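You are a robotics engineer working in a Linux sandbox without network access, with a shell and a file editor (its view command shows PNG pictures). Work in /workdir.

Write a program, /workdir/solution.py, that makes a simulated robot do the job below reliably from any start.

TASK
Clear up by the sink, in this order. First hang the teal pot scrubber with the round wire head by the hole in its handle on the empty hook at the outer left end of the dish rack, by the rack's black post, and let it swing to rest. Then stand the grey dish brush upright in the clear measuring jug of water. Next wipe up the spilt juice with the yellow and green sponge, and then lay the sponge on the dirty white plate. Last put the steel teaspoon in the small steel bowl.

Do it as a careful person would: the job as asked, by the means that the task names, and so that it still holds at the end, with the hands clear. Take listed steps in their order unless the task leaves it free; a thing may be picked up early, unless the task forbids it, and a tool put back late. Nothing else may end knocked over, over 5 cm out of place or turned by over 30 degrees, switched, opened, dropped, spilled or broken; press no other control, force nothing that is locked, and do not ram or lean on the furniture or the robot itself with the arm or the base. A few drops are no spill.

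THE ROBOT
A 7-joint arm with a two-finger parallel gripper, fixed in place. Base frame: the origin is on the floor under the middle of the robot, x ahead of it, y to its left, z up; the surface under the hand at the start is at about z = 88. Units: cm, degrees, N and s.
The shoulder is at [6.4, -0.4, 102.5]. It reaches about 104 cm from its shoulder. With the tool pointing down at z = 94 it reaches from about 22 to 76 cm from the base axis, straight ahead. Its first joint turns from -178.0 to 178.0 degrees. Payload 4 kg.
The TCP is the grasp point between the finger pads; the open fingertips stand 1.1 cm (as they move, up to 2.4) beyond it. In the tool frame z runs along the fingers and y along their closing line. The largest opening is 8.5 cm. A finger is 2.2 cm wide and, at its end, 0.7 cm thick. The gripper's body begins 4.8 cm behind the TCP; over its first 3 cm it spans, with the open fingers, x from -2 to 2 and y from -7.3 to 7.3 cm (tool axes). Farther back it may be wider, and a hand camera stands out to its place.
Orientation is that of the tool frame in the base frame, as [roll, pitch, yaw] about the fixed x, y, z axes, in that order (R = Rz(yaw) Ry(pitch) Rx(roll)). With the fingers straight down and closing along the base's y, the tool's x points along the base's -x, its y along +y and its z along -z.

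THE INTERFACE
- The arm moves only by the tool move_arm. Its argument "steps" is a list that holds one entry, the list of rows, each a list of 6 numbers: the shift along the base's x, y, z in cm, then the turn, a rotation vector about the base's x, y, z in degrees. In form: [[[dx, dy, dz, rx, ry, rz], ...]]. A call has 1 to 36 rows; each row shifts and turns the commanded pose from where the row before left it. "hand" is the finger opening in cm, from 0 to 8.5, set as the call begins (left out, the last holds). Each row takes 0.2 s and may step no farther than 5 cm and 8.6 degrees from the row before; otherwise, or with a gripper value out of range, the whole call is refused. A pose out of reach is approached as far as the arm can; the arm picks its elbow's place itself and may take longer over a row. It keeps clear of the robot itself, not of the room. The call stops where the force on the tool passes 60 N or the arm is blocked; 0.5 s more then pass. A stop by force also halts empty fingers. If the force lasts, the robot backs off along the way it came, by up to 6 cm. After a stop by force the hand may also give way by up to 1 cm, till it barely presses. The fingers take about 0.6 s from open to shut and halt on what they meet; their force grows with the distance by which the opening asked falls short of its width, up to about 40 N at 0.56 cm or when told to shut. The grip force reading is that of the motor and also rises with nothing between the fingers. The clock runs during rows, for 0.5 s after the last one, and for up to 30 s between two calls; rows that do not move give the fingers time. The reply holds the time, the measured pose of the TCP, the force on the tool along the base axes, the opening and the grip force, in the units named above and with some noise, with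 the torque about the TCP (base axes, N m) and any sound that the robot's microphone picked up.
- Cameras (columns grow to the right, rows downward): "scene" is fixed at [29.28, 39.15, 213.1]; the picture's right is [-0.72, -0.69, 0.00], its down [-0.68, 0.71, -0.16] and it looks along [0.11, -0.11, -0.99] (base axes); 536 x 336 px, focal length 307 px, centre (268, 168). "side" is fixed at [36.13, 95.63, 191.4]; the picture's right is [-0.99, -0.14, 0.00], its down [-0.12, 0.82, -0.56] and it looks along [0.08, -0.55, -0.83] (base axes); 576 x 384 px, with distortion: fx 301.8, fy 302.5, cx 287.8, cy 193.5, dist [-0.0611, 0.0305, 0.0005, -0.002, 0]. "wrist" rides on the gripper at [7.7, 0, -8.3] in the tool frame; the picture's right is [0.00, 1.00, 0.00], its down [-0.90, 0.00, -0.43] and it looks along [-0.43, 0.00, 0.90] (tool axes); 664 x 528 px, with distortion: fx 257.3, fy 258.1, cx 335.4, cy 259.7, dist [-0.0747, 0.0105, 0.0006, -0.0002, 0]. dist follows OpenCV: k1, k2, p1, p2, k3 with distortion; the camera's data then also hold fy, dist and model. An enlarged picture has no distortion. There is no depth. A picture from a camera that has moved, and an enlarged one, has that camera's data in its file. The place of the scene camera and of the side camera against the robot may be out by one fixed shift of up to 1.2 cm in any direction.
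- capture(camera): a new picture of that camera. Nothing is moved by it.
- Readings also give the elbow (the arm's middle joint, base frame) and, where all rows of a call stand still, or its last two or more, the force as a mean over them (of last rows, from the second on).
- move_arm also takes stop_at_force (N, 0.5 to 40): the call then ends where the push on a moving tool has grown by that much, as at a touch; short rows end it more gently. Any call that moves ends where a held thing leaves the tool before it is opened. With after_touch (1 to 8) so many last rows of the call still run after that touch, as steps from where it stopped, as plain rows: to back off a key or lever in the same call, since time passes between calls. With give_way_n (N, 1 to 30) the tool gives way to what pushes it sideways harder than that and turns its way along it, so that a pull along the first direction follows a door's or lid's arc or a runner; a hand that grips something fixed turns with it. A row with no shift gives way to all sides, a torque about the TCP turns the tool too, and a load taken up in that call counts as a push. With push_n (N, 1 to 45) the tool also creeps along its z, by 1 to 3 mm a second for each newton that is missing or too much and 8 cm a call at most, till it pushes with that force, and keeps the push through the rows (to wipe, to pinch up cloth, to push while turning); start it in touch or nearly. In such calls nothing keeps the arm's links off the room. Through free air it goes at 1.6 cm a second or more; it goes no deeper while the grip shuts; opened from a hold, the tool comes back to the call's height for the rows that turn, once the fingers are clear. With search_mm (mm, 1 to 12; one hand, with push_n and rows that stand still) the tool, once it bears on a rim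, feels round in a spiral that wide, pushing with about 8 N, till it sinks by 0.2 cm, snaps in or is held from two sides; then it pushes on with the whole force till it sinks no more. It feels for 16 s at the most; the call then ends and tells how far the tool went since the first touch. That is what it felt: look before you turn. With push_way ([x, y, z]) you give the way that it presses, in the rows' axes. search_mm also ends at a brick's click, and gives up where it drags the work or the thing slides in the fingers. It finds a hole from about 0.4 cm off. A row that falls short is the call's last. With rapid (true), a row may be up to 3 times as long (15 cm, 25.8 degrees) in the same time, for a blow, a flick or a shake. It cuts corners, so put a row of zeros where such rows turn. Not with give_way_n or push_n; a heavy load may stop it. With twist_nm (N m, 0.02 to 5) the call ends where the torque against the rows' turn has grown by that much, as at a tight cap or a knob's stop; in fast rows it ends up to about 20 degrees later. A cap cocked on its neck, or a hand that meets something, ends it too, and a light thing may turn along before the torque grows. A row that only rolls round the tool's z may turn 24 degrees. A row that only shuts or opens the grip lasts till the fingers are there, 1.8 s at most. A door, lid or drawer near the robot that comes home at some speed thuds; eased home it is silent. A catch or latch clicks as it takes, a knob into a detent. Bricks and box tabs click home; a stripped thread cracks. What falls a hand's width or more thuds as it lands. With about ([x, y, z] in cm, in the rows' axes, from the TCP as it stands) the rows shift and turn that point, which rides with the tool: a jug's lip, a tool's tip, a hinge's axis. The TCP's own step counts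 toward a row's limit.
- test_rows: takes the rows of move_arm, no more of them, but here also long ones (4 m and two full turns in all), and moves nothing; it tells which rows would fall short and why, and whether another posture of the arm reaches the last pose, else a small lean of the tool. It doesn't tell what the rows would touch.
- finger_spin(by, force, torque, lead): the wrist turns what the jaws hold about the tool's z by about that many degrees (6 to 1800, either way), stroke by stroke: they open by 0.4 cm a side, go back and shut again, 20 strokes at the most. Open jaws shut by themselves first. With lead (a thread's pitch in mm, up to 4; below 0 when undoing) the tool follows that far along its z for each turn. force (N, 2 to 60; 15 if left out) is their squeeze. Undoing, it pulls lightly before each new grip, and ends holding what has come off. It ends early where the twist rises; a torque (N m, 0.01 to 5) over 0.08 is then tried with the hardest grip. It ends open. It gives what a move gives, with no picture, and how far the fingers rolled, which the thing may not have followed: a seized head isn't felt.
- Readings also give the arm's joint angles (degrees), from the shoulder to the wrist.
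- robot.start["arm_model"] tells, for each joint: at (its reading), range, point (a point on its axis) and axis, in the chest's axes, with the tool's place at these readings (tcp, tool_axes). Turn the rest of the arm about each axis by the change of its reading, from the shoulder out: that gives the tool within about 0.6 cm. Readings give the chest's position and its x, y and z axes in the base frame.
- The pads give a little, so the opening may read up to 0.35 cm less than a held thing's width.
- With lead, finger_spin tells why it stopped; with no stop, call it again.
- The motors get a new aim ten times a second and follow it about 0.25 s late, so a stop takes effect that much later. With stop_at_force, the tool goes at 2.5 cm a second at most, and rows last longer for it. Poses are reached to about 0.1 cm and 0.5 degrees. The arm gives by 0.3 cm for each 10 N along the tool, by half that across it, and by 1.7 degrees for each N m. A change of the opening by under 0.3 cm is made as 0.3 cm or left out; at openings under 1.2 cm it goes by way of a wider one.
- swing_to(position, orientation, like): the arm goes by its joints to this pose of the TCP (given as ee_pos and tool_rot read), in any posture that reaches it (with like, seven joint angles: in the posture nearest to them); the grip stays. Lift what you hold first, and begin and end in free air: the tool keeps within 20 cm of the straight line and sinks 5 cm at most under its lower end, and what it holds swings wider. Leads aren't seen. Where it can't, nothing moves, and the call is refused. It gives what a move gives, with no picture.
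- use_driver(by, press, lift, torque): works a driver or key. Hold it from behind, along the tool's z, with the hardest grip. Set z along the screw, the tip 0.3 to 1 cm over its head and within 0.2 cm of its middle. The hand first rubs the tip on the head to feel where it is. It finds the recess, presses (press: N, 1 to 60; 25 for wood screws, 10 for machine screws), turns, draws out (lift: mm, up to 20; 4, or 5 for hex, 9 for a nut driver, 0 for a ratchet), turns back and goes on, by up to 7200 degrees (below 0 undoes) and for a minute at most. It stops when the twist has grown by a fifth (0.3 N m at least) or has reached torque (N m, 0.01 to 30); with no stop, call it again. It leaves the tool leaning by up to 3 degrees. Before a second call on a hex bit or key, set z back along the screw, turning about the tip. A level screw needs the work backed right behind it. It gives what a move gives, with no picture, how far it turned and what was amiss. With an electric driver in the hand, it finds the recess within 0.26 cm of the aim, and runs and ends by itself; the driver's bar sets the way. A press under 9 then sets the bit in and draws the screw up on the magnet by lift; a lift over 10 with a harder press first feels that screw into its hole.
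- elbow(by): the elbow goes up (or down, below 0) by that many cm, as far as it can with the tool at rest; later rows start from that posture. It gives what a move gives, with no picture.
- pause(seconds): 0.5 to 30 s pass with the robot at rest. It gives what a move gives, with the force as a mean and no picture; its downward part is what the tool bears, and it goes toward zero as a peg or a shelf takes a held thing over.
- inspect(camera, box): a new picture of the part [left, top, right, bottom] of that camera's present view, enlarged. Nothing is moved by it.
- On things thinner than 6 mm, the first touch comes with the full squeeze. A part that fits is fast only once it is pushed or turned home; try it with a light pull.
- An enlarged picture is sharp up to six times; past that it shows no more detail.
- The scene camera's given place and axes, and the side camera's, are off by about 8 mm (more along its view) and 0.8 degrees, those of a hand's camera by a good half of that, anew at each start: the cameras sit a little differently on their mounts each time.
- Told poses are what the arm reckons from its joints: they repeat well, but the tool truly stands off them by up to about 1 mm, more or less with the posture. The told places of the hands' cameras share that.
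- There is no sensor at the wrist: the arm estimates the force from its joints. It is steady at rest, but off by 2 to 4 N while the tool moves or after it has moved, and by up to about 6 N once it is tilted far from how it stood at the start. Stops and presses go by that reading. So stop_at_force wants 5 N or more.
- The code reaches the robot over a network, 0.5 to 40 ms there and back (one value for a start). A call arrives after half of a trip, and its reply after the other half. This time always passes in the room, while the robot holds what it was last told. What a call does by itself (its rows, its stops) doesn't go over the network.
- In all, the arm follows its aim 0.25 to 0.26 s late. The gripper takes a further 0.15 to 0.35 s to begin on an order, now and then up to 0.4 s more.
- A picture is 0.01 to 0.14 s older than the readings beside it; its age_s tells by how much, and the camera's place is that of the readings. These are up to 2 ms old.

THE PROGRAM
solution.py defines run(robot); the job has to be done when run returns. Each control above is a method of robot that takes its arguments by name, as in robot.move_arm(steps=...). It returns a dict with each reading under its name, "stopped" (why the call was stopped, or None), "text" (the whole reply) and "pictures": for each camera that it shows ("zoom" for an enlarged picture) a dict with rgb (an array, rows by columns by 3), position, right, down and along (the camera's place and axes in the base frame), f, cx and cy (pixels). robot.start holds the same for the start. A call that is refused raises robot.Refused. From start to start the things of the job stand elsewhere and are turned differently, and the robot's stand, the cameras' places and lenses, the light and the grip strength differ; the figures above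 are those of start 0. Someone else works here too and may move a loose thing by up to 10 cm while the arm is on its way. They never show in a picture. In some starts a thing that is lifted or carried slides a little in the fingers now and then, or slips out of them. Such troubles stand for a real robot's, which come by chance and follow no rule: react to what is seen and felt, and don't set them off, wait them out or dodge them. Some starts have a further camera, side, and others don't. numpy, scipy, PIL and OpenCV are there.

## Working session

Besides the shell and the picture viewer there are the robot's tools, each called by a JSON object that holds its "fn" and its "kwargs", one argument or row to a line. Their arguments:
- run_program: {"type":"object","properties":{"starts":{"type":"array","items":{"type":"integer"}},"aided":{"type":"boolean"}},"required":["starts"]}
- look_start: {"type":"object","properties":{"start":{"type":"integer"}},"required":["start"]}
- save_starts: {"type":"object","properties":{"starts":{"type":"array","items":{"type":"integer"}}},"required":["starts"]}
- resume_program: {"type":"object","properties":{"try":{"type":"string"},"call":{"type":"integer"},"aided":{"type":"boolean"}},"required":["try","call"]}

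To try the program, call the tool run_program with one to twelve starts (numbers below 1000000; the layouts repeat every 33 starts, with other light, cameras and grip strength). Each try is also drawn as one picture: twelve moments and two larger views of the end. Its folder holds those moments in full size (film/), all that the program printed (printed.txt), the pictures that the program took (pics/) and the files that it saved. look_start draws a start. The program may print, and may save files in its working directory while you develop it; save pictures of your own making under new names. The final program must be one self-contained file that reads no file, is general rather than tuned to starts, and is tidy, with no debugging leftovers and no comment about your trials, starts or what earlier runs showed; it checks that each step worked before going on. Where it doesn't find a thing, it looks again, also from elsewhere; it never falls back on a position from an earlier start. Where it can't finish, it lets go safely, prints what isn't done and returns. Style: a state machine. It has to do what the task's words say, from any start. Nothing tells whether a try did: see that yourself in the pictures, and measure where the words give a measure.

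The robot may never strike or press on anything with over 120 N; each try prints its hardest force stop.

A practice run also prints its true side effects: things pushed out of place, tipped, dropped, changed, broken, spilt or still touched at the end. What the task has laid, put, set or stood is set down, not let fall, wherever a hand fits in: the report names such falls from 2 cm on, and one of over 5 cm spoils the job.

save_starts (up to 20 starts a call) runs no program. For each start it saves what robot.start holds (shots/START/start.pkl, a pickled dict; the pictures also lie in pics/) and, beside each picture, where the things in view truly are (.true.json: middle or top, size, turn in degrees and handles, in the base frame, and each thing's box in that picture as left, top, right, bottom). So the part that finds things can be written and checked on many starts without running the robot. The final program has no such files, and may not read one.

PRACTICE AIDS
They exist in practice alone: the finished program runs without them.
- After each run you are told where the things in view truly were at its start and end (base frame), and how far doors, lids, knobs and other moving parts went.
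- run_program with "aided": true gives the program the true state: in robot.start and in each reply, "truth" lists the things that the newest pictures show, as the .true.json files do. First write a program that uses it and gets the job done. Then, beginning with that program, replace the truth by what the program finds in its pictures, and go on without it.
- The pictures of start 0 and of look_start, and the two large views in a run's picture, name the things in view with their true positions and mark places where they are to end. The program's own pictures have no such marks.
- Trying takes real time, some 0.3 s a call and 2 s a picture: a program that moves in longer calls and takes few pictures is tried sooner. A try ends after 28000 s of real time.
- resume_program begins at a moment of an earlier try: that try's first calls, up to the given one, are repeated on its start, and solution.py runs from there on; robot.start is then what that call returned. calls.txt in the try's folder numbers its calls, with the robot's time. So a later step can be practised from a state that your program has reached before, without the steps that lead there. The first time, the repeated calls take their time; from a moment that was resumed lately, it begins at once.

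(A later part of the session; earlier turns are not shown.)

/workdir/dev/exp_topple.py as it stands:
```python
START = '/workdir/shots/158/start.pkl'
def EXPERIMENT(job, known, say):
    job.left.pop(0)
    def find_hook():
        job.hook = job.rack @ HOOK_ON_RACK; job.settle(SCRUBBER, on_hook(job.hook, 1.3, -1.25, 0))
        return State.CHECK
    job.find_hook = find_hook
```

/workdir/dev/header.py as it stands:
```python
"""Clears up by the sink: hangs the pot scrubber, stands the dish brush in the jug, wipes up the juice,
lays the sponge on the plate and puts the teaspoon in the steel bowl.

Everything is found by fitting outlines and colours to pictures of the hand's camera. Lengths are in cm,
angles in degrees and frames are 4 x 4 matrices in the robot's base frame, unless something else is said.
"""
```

```bash
cd /workdir; cat dev/exp_topple.py > dev/exp_topple2.py; cat >> dev/exp_topple2.py <<'EOF'
_tw = toppling_ways
def toppling_ways(sponge):
    w, c, r = _tw(sponge); c[:len(c) // 2] += 50
    return w, c, r
EOF
(cat src/*.py dev/exp_topple2.py dev/trace_run.py) > solution.py; python -c "import solution"
```

```text
(no output)
```

{"fn": "resume_program", "kwargs": {
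  "try": "048_start158",
  "call": 408,
  "aided": true
}}

```text
start 158: the program ran to its end; ended at 655 s after 59 calls; force stops 0; side effects: sponge was laid on the spill, not wiped over it; picture: runs/052_start158/film.png
truly, at the start (base frame, cm): pot scrubber middle [22.9, -31.5, 89.4], turned -90.0 degrees; can opener hook top [13.0, -81.0, 116.7], turned 180.0 degrees; dish brush middle [68.7, -61.5, 90.0], turned -177.0 degrees; sponge middle [48.9, -57.3, 89.6]; lunch plate middle [69.1, -31.8, 89.0], turned 147.0 degrees; teaspoon middle [42.1, -23.1, 88.7], turned 15.0 degrees; steel bowl middle [0.0, -76.6, 90.7], turned -180.0 degrees; measuring jug middle [17.9, -50.8, 95.2], turned -174.0 degrees; plastic beaker middle [34.6, -59.5, 97.7], turned 180.0 degrees; plastic beaker middle [34.6, -59.5, 94.3], turned 180.0 degrees
truly, at the end (base frame, cm): pot scrubber middle [13.0, -80.8, 105.3], turned -4.0 degrees; can opener hook top [13.0, -81.0, 116.7], turned 180.0 degrees; dish brush middle [20.6, -52.9, 99.7], turned 117.0 degrees; sponge middle [55.6, -64.3, 89.6]; lunch plate middle [69.1, -31.8, 89.0], turned 147.0 degrees; teaspoon middle [42.1, -23.1, 88.7], turned 15.0 degrees; steel bowl middle [0.0, -76.6, 90.7], turned -180.0 degrees; patterned bowl middle [-0.9, -74.6, 127.3], turned 4.0 degrees; rice bowl middle [3.2, -74.6, 128.1], turned -156.0 degrees; marbled dish middle [-6.8, -75.3, 128.6], turned 6.0 degrees; ribbed glass middle [-15.0, -79.4, 130.3], turned -180.0 degrees; measuring jug middle [17.9, -50.7, 95.2], turned -174.0 degrees
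truly, parts that move: spray bottle trigger turns from 0 (shut) to 20 (open) degrees: -0 at the start, -0 to -0 on the way, -0 at the end
SURVEY@0 scrubber? brush? sponge!1.3,0 FIND_HOOK@11 CHECK@11 rest0.52 PICK@14 TOPPLE@14 PICK@19
pick: the sponge cannot be gripped where it lies
RECOVER@19 PICK@24
pick: the sponge cannot be gripped where it lies
RECOVER@24 PICK@27
pick: the sponge cannot be gripped where it lies
RECOVER@27 PICK@30
pick: the sponge cannot be gripped where it lies
RECOVER@30 PICK@33
pick: the sponge cannot be gripped where it lies
RECOVER@33 PICK@36
pick: the sponge cannot be gripped where it lies
RECOVER@36 PICK@39
pick: the sponge cannot be gripped where it lies
RECOVER@39 PICK@42
pick: the sponge cannot be gripped where it lies
RECOVER@42 PICK@45
pick: the sponge cannot be gripped where it lies
RECOVER@45 PICK@48
pick: the sponge cannot be gripped where it lies
RECOVER@48 PICK@51
pick: the sponge cannot be gripped where it lies
RECOVER@51 PICK@54
pick: the sponge cannot be gripped where it lies
RECOVER@54 PICK@57
pick: the sponge cannot be gripped where it lies
not done: wipe up the juice
not done: lay the sponge on the plate
not done: put the teaspoon in the bowl
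GIVE_UP@57 PARK@57 tilt 58 clock 655 cpu 23
```

```bash
cd /workdir; ls; ls dev src; wc -l src/*.py; cat dev/mk_final.sh; cat dev/exp_topple2.py
```

```text
dev
pics
runs
shots
solution.py
src
start0
view
dev:
K126.pkl
calib.py
dbg2.py
dbg3.py
dbg_path.py
ds.py
ds_patch.py
ed.py
exp1.py
exp2.py
exp3.py
exp4.py
exp5.py
exp6.py
exp7.py
exp_common.py
exp_topple.py
exp_topple2.py
fake.py
final_v1.py
final_v2.py
final_v3.py
fing.py
fing2.py
fing3.py
geo.py
header.py
lib0.py
lint.py
mech.py
mech2.py
mk_aided.sh
mk_dev.sh
mk_final.sh
mont.py
mount.pkl
mount_old.pkl
p.sh
r30.sh
replay.py
room.py
show.py
src_v3
st.py
survey_run.py
sv.py
t1.py
t10.py
t11.py
t12.py
t13.py
t14.py
t15.py
t16.py
t17.py
t18.py
t19.py
t2.py
t20.py
t21.py
t22.py
t23.py
t24.py
t25.py
t26.py
t27.py
t28.py
t29.py
t3.py
t30.py
t31.py
t32.py
t33.py
t34.py
t35.py
t36.py
t37.py
t38.py
t39.py
t4.py
t40.py
t41.py
t42.py
t43.py
t44.py
t45.py
t46.py
t47.py
t48.py
t49.py
t5.py
t50.py
t51.py
t52.py
t53.py
t54.py
t55.py
t56.py
t57.py
t58.py
t6.py
t7.py
t70.py
t71.py
t72.py
t73.py
t74.py
t75.py
t76.py
t77.py
t78.py
t79.py
t8.py
t80.py
t81.py
t82.py
t9.py
tipped.json
trace_run.py
truth_run.py
truth_sight.py
v.py
vis.py
w.py

src:
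10_geometry.py
20_arm.py
30_things.py
35_pictures.py
38_looks.py
40_sight.py
50_job.py
  111 src/10_geometry.py
  399 src/20_arm.py
  226 src/30_things.py
  265 src/35_pictures.py
   91 src/38_looks.py
  275 src/40_sight.py
  521 src/50_job.py
 1888 total
cd /workdir; cat dev/header.py src/*.py | grep -v REPORT > solution.py; python -c "import solution"; awk 'length > 120 {print FILENAME": "FNR": "length}' solution.py; python -m pyflakes solution.py 2>/dev/null
START = '/workdir/shots/158/start.pkl'
def EXPERIMENT(job, known, say):
    job.left.pop(0)
    def find_hook():
        job.hook = job.rack @ HOOK_ON_RACK; job.settle(SCRUBBER, on_hook(job.hook, 1.3, -1.25, 0))
        return State.CHECK
    job.find_hook = find_hook
_tw = toppling_ways
def toppling_ways(sponge):
    w, c, r = _tw(sponge); c[:len(c) // 2] += 50
    return w, c, r
```

```bash
cd /workdir; cat src/50_job.py
```

```text
# ---------------------------------------------------------------- the job

class State(Enum):
    SURVEY = auto()
    FIND_HOOK = auto()
    PICK = auto()
    SHIFT = auto()
    TOPPLE = auto()
    HANG = auto()
    STAND = auto()
    WIPE = auto()
    LAY = auto()
    PUT = auto()
    CHECK = auto()
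    RECOVER = auto()
    GIVE_UP = auto()
    PARK = auto()
    DONE = auto()


@dataclass(frozen=True)
class Step:
    words: str
    utensil: Utensil
    state: State
    vessel: Vessel = None


STEPS = (Step("hang the pot scrubber on the hook", SCRUBBER, State.HANG),
         Step("stand the dish brush in the jug", BRUSH, State.STAND, JUG),
         Step("wipe up the juice", SPONGE, State.WIPE),
         Step("lay the sponge on the plate", SPONGE, State.LAY, PLATE),
         Step("put the teaspoon in the bowl", SPOON, State.PUT, BOWL))
TRIES_PER_STEP = 14


class Job:
    """The state machine: each state is the method of its name, and returns the state that follows."""

    def __init__(self, robot):
        self.arm = Arm(robot)
        self.planner = self.arm.planner
        self.sight = Sight(robot, self.arm)
        self.left, self.troubles = list(STEPS), 0
        self.places = {}
        self.rack = self.hook = self.clutter = self.spill = self.home = None

    @property
    def step(self):
        return self.left[0]

    def run(self):
        state = State.SURVEY
        while state is not State.DONE:
            try:
                state = getattr(self, state.name.lower())()
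            except (Trouble, self.arm.robot.Refused) as trouble:
                print(f"{state.name.lower()}: {trouble}")
                state = State.DONE if state in (State.GIVE_UP, State.PARK) else State.RECOVER
            if state in (State.RECOVER, State.SHIFT, State.TOPPLE):
                self.troubles += 1
                if self.troubles >= TRIES_PER_STEP:
                    state = State.GIVE_UP
        for step in self.left:
            print(f"not done: {step.words}")

    # ------------------------------------------------------------ finding things

    def settle(self, thing, frame):
        """Notes where a thing is, or with None that this is not known."""
        self.places[thing] = frame
        self.planner.obstacles.pop(thing.name, None)
        if frame is not None:
            self.planner.obstacles[thing.name] = thing.obstacle(frame)

    def overlook(self, bearing):
        """Takes the camera over the counter, at this bearing from where the scene camera aims."""
        foot = self.arm.kinematics.points[0]
        base = shift(*foot[:2]) @ turn(Z, heading(self.sight.middle - foot) + bearing)
        frames = [[base @ shift(reach, 0, COUNTER + height) @ turn(Y, -25) @ DOWN]
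                  for reach, height in lattice((38, 32), (38, 44))]
        self.travel(self.choose(frames, np.arange(4) / 4, self.arm.load)[1])

    def look_at(self, point, distances=(32, 38, 45), avoid=()):
        """Takes the camera to a free place near a point, well away from the places to avoid, and returns that place."""
        frames, costs = views(point, distances, self.arm.held is not None)
        costs = costs + (self.troubles > 1) * self.planner.random.random(len(costs))
        for place in avoid:
            costs = costs + 3 * (np.linalg.norm((frames[:, 0] @ CAMERA)[:, :3, 3] - place, axis=1) < 12)
        self.travel(self.choose(frames, costs, self.arm.load)[1])
        return (self.arm.tool @ CAMERA)[:3, 3]

    def find(self, thing, from_here=True):
        """Looks for a thing from here, then from two places by its last one, then all over the counter."""
        near, frame, tried = self.places.get(thing), None, []
        if near is not None:
            if from_here:
                frame = self.sight.search(thing, near)
            while frame is None and len(tried) < 2:
                tried.append(self.look_at(np.r_[carry(near, LOOKS[thing][0].middle)[:2], COUNTER + 3], avoid=tried))
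                frame = self.sight.search(thing, near)
        for bearing in (0, -30, 25, -55, 50):
            if frame is None:
                self.overlook(bearing)
                frame = self.sight.search(thing)
        for spot in carry(self.rack, lattice((-36, -14), (45, 24, 3), (0,))):
            if frame is None:
                self.look_at(spot)
                frame = self.sight.search(thing)
        if frame is None:
            raise Trouble(f"the {thing.name} is nowhere to be seen")
        self.settle(thing, frame)
        self.clutter.forget(thing.obstacle(frame))
        return frame

    def confirm(self, thing):
        """A last look from where the hand is: has the thing been moved since it was found?"""
        if self.sight.gone(thing, self.places[thing]):
            raise Trouble(f"the {thing.name} is no longer where it was")

    def note_spill(self, points):
        self.spill = points
        if points is not None:
            self.clutter.forget(Balls(np.insert(points, 3, 1.0, axis=1)))

    def survey(self):
        """Finds the rack, the things and the clutter from over the counter."""
        self.arm.fingers(WIDE_OPEN)
        pictures, self.rack = [], None
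        for bearing in (22, -8, -38, -65, 50, -95, 80):
            if self.rack is None:
                self.overlook(bearing)
                pictures.append(self.sight.picture())
                self.rack = self.sight.rack(pictures) if len(pictures) > 2 else None
        if self.rack is None:
            raise Trouble("the dish rack is nowhere to be seen")
        self.home, self.clutter = self.arm.posture, Clutter(pictures, self.sight.middle, self.rack)
        self.planner.obstacles.update(furniture(self.rack), clutter=self.clutter)
        for seeing in (self.sight, *pictures):
            seeing.worktop = worktop(self.rack)
        for thing in LOOKS:
            self.settle(thing, self.sight.locate(thing, pictures))
            if self.places[thing] is not None:
                self.clutter.forget(thing.obstacle(self.places[thing]))
        self.note_spill(self.sight.spill(pictures))
        for vessel in (JUG, PLATE, BOWL):
            if self.places[vessel] is None:
                self.find(vessel)
        return State.FIND_HOOK

    def find_hook(self):
        """Measures the hook from three places, with the hand turned as it will be for hanging."""
        guess = self.rack @ HOOK_ON_RACK
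        ready = on_hook(guess, -5, 1.5, 20) @ SCRUBBER.grasps()[0][0]
        pictures = []
        self.planner.obstacles.pop("hook", None)
        self.arm.fingers(1.5)
        for side in (9, 5, 1):
            offsets = lattice((0, -2, -4), (side, side - 1.5), (0, -1.5, 1.5))
            offsets[:, 1] += 1.5 * (self.troubles % 2)
            frames = [[shift(*(guess[:3, :3] @ offset)) @ ready] for offset in offsets]
            index, posture = self.choose(frames, np.linalg.norm(offsets - offsets[0], axis=1) / 6)
            self.arm.go(frames[index][0]) if pictures else self.travel(posture)
            pictures.append(self.sight.enlarged(carry(guess, (1.2, 0, 0.8)), 5.0))
        self.hook = self.sight.hook(pictures, guess)
        if self.hook is None:
            raise Trouble("the empty hook is not to be seen")
        self.rack = shift(*(self.hook - guess)[:2, 3]) @ self.rack
        self.planner.obstacles.update(furniture(self.rack))
        self.planner.obstacles["hook"] = Balls(np.insert(carry(self.hook, along(HOOK_WIRE, 1)), 3, 0.3, axis=1))
        return State.PICK

    # ------------------------------------------------------------ planning

    def choose(self, ways, costs, load=(), touching=(), opening=None):
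        """The index and the first posture of the best of the tool's ways."""
        opening = self.arm.opening if opening is None else opening
        postures, more = self.planner.rate(ways, self.arm.posture, opening, load, touching)
        index = int(np.argmin(costs + more))
        if not np.isfinite(costs[index] + more[index]):
            raise Trouble("no clear way within reach")
        return index, postures[index]

    def goals(self, state):
        """The frames through which a held thing may be led in this state, their costs, and what it may touch."""
        if state is State.HANG:
            return *hanging_ways(self.hook), ("hook",)
        if state is State.STAND:
            return *standing_ways(self.places[JUG], self.places[BOWL]), ("counter", JUG.name)
        if state is State.WIPE:
            return *wiping_ways(self.spill, self.places[PLATE]), ("counter", PLATE.name)
        if state is State.LAY:
            return *laying_ways([self.places[PLATE][:3, 3]], 0.6), ("counter", PLATE.name)
        return *putting_ways(self.places[BOWL]), ("counter", BOWL.name)

    def rate_goals(self, utensil, in_hand, near, frames, costs, touching):
        """The tool's ways for these frames of a held thing, ending with the hand's retreat, and their rating."""
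        ways = frames @ inverse(in_hand)
        ways = np.concatenate([ways, backed(ways[:, -1:], 7)], axis=1)
        postures, more = self.planner.rate(ways, near, utensil.opening, utensil.balls_in(in_hand), touching)
        return postures, costs + more

    def rate_grasps(self, utensil, frames):
        ways = np.stack([backed(frames, 10), frames, backed(frames, 0, 6)], axis=1)
        return ways, *self.planner.rate(ways, self.arm.posture, utensil.opening, touching=("counter", PLATE.name))

    def plan_grasp(self, utensil, place):
        """A grasp that also serves for what follows, its first posture and the next state."""
        uses = [self.goals(step.state) for step in self.left if step.utensil is utensil]
        for any_hold in (False, True):
            grasps, costs = utensil.grasps(any_hold)
            _, postures, more = self.rate_grasps(utensil, place @ grasps)
            costs, chosen, least = costs + more, None, np.inf
            for index in np.argsort(costs)[:16]:
                if costs[index] < least - 0.3:
                    total = costs[index] + sum(
                        self.rate_goals(utensil, inverse(grasps[index]), postures[index], *use)[1].min()
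                        for use in ([] if any_hold else uses))
                    if total < least:
                        chosen, least = index, total
            if chosen is not None:
                return grasps[chosen], postures[chosen], State.SHIFT if any_hold else self.step.state
        raise Trouble(f"the {utensil.name} cannot be gripped where it lies")

    # ------------------------------------------------------------ handling

    def check_hold(self):
        """Measures how a long thing now sits in the fingers."""
        if self.arm.held in PLAY:
            self.arm.in_hand = self.sight.hold(self.arm.held, self.arm.in_hand)

    def back_off(self):
        """Moves the hand a little way, up or back along the fingers, into freer air."""
        arm, choices = self.arm, lattice((0, 3, 6), (0, 3, 6, 10, 14))
        frames = np.array([backed(arm.tool, *share * choice) for choice in choices for share in (0.25, 0.5, 0.75, 1)])
        postures, able = arm.kinematics.track(frames, np.tile(arm.posture, (len(frames), 1)))
        gaps = np.where(able, np.minimum(self.planner.clearance(postures, arm.opening, arm.load), 3), -np.inf)
        index = int(np.argmax(gaps.reshape(-1, 4) @ (0.2, 0.2, 0.2, 1) - 0.12 * choices.sum(axis=1)))
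        if index:
            arm.glide(backed(arm.tool, *choices[index]), step=0.5, stop_at_force=15)

    def travel(self, goal):
        """Goes to a posture, and stops if the load slides so that the rest of the route is no longer clear."""
        arm = self.arm
        if self.planner.clearance(arm.posture[None], arm.opening, arm.load)[0] < -0.4:
            self.back_off()
        route, planned = arm.route(goal), arm.load
        for leg, posture in enumerate(route):
            arm.swing(posture)
            self.check_hold()
            if arm.held:
                meant, left = (self.planner.clearance(along(route[leg:], 0.04), arm.opening, load)
                               for load in (planned, arm.load))
                if np.any(left < np.minimum(meant, 2) - 0.8):
                    raise Trouble(f"the {arm.held.name} has slid in the fingers")

    def pick(self):
        """Goes over the step's utensil, makes sure that it still lies there, grips it and lifts it."""
        utensil, arm = self.step.utensil, self.arm
        if self.step.state is State.WIPE and self.spill is None:
            self.find_spill()
        if self.places.get(utensil) is None:
            self.find(utensil)
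        for _ in range(4):
            place = self.places[utensil]
            if place[2, 2] < 0.5:
                return State.TOPPLE
            self.planner.obstacles.pop(utensil.name, None)
            grasp, posture, following = self.plan_grasp(utensil, place)
            self.settle(utensil, place)
            self.travel(posture)
            arm.fingers(WIDE_OPEN)
            seen = self.find(utensil)
            if max(apart(arm.tool, backed(seen @ grasp, 10))) < 6 and apart(place, seen)[0] < 2:
                break
        else:
            raise Trouble(f"the {utensil.name} does not stay in one place")
        way = self.rate_grasps(utensil, (seen @ grasp)[None])[0][0]
        del self.planner.obstacles[utensil.name]
        arm.go(backed(way[1], 7), hand=utensil.opening)
        arm.go(backed(way[1], 2.5), step=0.5, stop_at_force=10)
        if arm.glide(way[1], step=0.3, stop_at_force=7):
            arm.go(backed(arm.tool, 0.15))
        self.confirm(utensil)
        arm.fingers(utensil.squeeze)
        arm.pause(0.5)
        if not utensil.is_held(arm.reading) or apart(arm.tool, way[1])[0] > 1.5:
            raise Trouble(f"the fingers missed the {utensil.name}")
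        arm.held, arm.in_hand = utensil, inverse(arm.tool) @ seen
        arm.in_hand[1, 3] -= carry(arm.in_hand, utensil.middle(grasp[0, 3]))[1]
        self.planner.risk = self.clutter.risk(tuple(self.planner.obstacles.values()))
        lift = 2.5 + np.linalg.norm(arm.load[:, :3], axis=1).max() / 3
        arm.go(shift(z=1.5) @ arm.tool, shift(z=lift) @ arm.tool, step=1.5)
        self.check_hold()
        return following

    def approach(self):
        """Carries the held thing to its goal, checks the hold and returns the frames to go on by."""
        arm = self.arm
        frames, costs, touching = self.goals(self.step.state)
        for _ in range(5):
            postures, totals = self.rate_goals(arm.held, arm.in_hand, arm.posture, frames, costs, touching)
            here = np.all(np.array([apart(arm.tool @ arm.in_hand, first) for first in frames[:, 0]]) < (3, 8), axis=1)
            index = int(np.argmin(totals - 0.5 * here))
            if not np.isfinite(totals[index]):
                return None
            if here[index]:
                return frames[index]
            self.travel(postures[index])
        raise Trouble(f"the {arm.held.name} keeps sliding in the fingers")

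    def lower(self, frame, deeper=0.3):
        """Sets the held thing down gently at this frame; tells whether something took its weight."""
        tool = frame @ inverse(self.arm.in_hand)
        if tool[2, 3] + 1.0 < self.arm.tool[2, 3] and self.arm.glide(shift(z=1.0) @ tool, step=0.5, stop_at_force=8):
            return True
        return self.arm.glide(shift(z=-deeper) @ tool, step=0.15, stop_at_force=5)

    def release(self, rest):
        """Opens the fingers and draws the hand back from a thing that is expected to rest at this frame."""
        arm, utensil = self.arm, self.arm.held
        arm.held = None
        arm.fingers(min(utensil.width + 1.2, WIDE_OPEN))
        arm.fingers(utensil.opening)
        self.settle(utensil, rest)
        arm.go(backed(arm.tool, 7), step=1.2)

    def shift(self):
        """Lays the held thing on a free part of the counter, where it can be gripped afresh."""
        arm, utensil = self.arm, self.arm.held
        spots = carry(self.rack, lattice(range(-38, -9, 5), range(0, 66, 6), (0,)))
        flat = laying_ways(spots, pitch=30)[0]
        flat = flat[self.clutter.bare(carry(flat[:, 1], utensil.balls[:, :3] * (1, 1, 0)))]
        costs = (np.linalg.norm(flat[:, 1, :3, 3] - arm.tool[:3, 3], axis=1) / 60
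                 + 3 * self.planner.risk(carry(flat[:, 1], utensil.balls[:, :3])).max(axis=1)
                 + np.minimum(self.rate_grasps(utensil, flat[:, 1] @ utensil.grasps()[0][0])[2], 20))
        for slope in (0, 25, -25, 50, -50):
            frames = flat @ utensil.propped(slope)
            postures, totals = self.rate_goals(utensil, arm.in_hand, arm.posture, frames, costs, ("counter",))
            if np.isfinite(totals).any():
                index = int(np.argmin(totals))
                self.travel(postures[index])
                self.lower(frames[index, 1], 0.3 + abs(slope) / 25)
                self.release(flat[index, 1])
                return State.FIND_HOOK if utensil is SCRUBBER else State.PICK
        raise Trouble(f"there is no free place for the {utensil.name}")

    def topple(self):
        """Tips the sponge, which stands on its edge, over to a side where there is room for it."""
        ways, costs, rests = toppling_ways(self.places[SPONGE])
        self.planner.obstacles.pop(SPONGE.name, None)
        risk = self.clutter.risk(tuple(self.planner.obstacles.values()))
        self.settle(SPONGE, self.places[SPONGE])
        self.arm.fingers(0)
        index, posture = self.choose(ways, costs + 3 * risk(carry(rests, SPONGE.balls[:, :3])).mean(axis=1),
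                                     touching=(SPONGE.name,))
        self.travel(posture)
        self.arm.go(*ways[index], step=0.5, stop_at_force=10)
        self.settle(SPONGE, rests[index])
        return State.PICK

    def hang(self):
        way, arm = self.approach(), self.arm
        if way is None:
            return State.SHIFT
        arm.go(way[0] @ inverse(arm.in_hand), step=1.0)
        self.check_hold()
        tools = way @ inverse(arm.in_hand)
        arm.go(between(tools[0], tools[1], 0.6), step=0.6)
        threaded = not arm.glide(*tools[1:-1], step=0.25, stop_at_force=12) and self.lower(way[-1], 1.4)
        if not threaded:
            passed = int(np.argmin(np.linalg.norm(tools[:, :3, 3] - arm.tool[:3, 3], axis=1)))
            arm.glide(*tools[min(passed, len(tools) - 2)::-1], step=0.4)
            raise Trouble("the hole missed the hook")
        arm.go(shift(z=0.15) @ arm.tool)
        self.release(on_hook(self.hook, 1.3, -1.25, 0))
        return State.CHECK

    def stand(self):
        way, arm = self.approach(), self.arm
        if way is None:
            return State.SHIFT
        arm.go(way[1] @ inverse(arm.in_hand))
        self.check_hold()
        arm.go(way[1] @ inverse(arm.in_hand))
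        if (arm.glide(way[2] @ inverse(arm.in_hand), step=0.5, stop_at_force=8)
                or self.sight.gone(JUG, self.places[JUG])):
            arm.go(way[1] @ inverse(arm.in_hand))
            raise Trouble("the brush did not go into the jug")
        arm.go(shift(z=1.2) @ way[3] @ inverse(arm.in_hand), step=1.5)
        self.lower(way[3])
        self.release(way[3])
        return State.CHECK

    def find_spill(self):
        for bearing in (0, 25, -30):
            self.overlook(bearing)
            self.note_spill(self.sight.spill([self.sight.picture()]))
            if self.spill is not None:
                return
        raise Trouble("the spilt juice is nowhere to be seen")

    def wipe(self):
        self.find(PLATE, from_here=False)
        way, arm = self.approach(), self.arm
        if way is None:
            return State.SHIFT
        self.lower(way[1], 0.45)
        pressed = shift(z=arm.tool[2, 3] - (way[1] @ inverse(arm.in_hand))[2, 3])
        a, b, c, d = pressed @ way[2:] @ inverse(arm.in_hand)
        arm.go(a, b, a, b, c, d, c, d, a, b, c, d, step=1.5)
        arm.go(way[0] @ inverse(arm.in_hand))
        return State.CHECK

    def lay(self):
        return self.set_down()

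    def put(self):
        return self.set_down()

    def set_down(self):
        way, arm = self.approach(), self.arm
        if way is None:
            return State.SHIFT
        arm.go(way[0] @ inverse(arm.in_hand), shift(z=4) @ way[-1] @ inverse(arm.in_hand), step=1.5)
        self.lower(way[-1])
        self.confirm(self.step.vessel)
        if apart(arm.tool @ arm.in_hand, way[-1])[0] > 2:
            raise Trouble(f"something is in the {arm.held.name}'s way")
        self.release(way[-1])
        return State.CHECK

    # ------------------------------------------------------------ checking, and what follows trouble

    def check(self):
        """Goes on to the next step if the pictures show this one done, and otherwise back to it."""
        step = self.step
        if not {State.HANG: self.hangs, State.WIPE: self.is_wiped}.get(step.state, self.is_in_vessel)():
            raise Trouble(f"still to do: {step.words}")
        self.left.pop(0)
        self.troubles = 0
        if not self.left:
            return State.PARK
        return self.step.state if self.arm.held else State.PICK

    def hangs(self):
        """Whether the scrubber is seen on the hook and at rest."""
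        ready = on_hook(self.hook, -7, 1.5, 12) @ SCRUBBER.grasps()[0][0]
        if apart(self.arm.tool, ready)[0] > 5:
            self.travel(self.choose([[backed(ready, d)] for d in (0, 3, 6)], np.arange(3) / 3)[1])
        seen = []
        for _ in range(20):
            self.arm.pause(0.7)
            seen.append(self.sight.hanging(self.hook))
            if seen[-1] is None:
                return False
            if len(seen) > 2 and np.ptp(carry(np.array(seen[-3:]), SCRUBBER.middle(19)), axis=0).max() < 0.4:
                break
        self.settle(SCRUBBER, seen[-1])
        return True

    def is_wiped(self):
        """Whether the counter is clean where the juice was; otherwise what is left is the spill."""
        self.look_at(self.spill.mean(axis=0), (28, 34, 40))
        rest = self.sight.traces(self.spill)
        if rest is not None:
            self.spill = rest
        return rest is None

    def is_in_vessel(self):
        """Whether the step's utensil is seen in its vessel, from one of three places."""
        utensil, place, tried = self.step.utensil, self.places[self.step.vessel], []
        for _ in range(3):
            tried.append(self.look_at(place[:3, 3] + Z * self.step.vessel.height, avoid=tried))
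            frame = self.sight.resting(utensil, self.step.vessel, place)
            if frame is not None:
                self.settle(utensil, frame)
                return True
        return False

    def recover(self):
        """Frees the hand and takes up the work where it stands."""
        arm, utensil = self.arm, self.step.utensil
        if not arm.held and arm.opening < utensil.opening - 0.5:
            arm.fingers(utensil.opening)
        self.back_off()
        if self.rack is None or any(self.places.get(vessel) is None for vessel in (JUG, PLATE, BOWL)):
            return State.SURVEY
        if self.hook is None:
            return State.FIND_HOOK if self.troubles % 3 else State.SURVEY
        if arm.held:
            self.check_hold()
            if self.step.vessel:
                self.find(self.step.vessel, from_here=False)
            return self.step.state if self.troubles % 3 else State.SHIFT
        arm.pause(1.0)
        if arm.lost_at is not None:
            self.places[utensil], arm.lost_at = arm.lost_at, None
        try:
            self.find(utensil, from_here=False)
        except Trouble:
            return State.PICK if self.step.state is State.WIPE else State.CHECK
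        return State.PICK

    def give_up(self):
        """Lays down whatever is held, so that nothing falls."""
        self.back_off()
        if self.arm.held:
            self.shift()
        return State.PARK

    def park(self):
        if self.home is not None:
            self.travel(self.home)
        return State.DONE


def run(robot):
    Job(robot).run()
```

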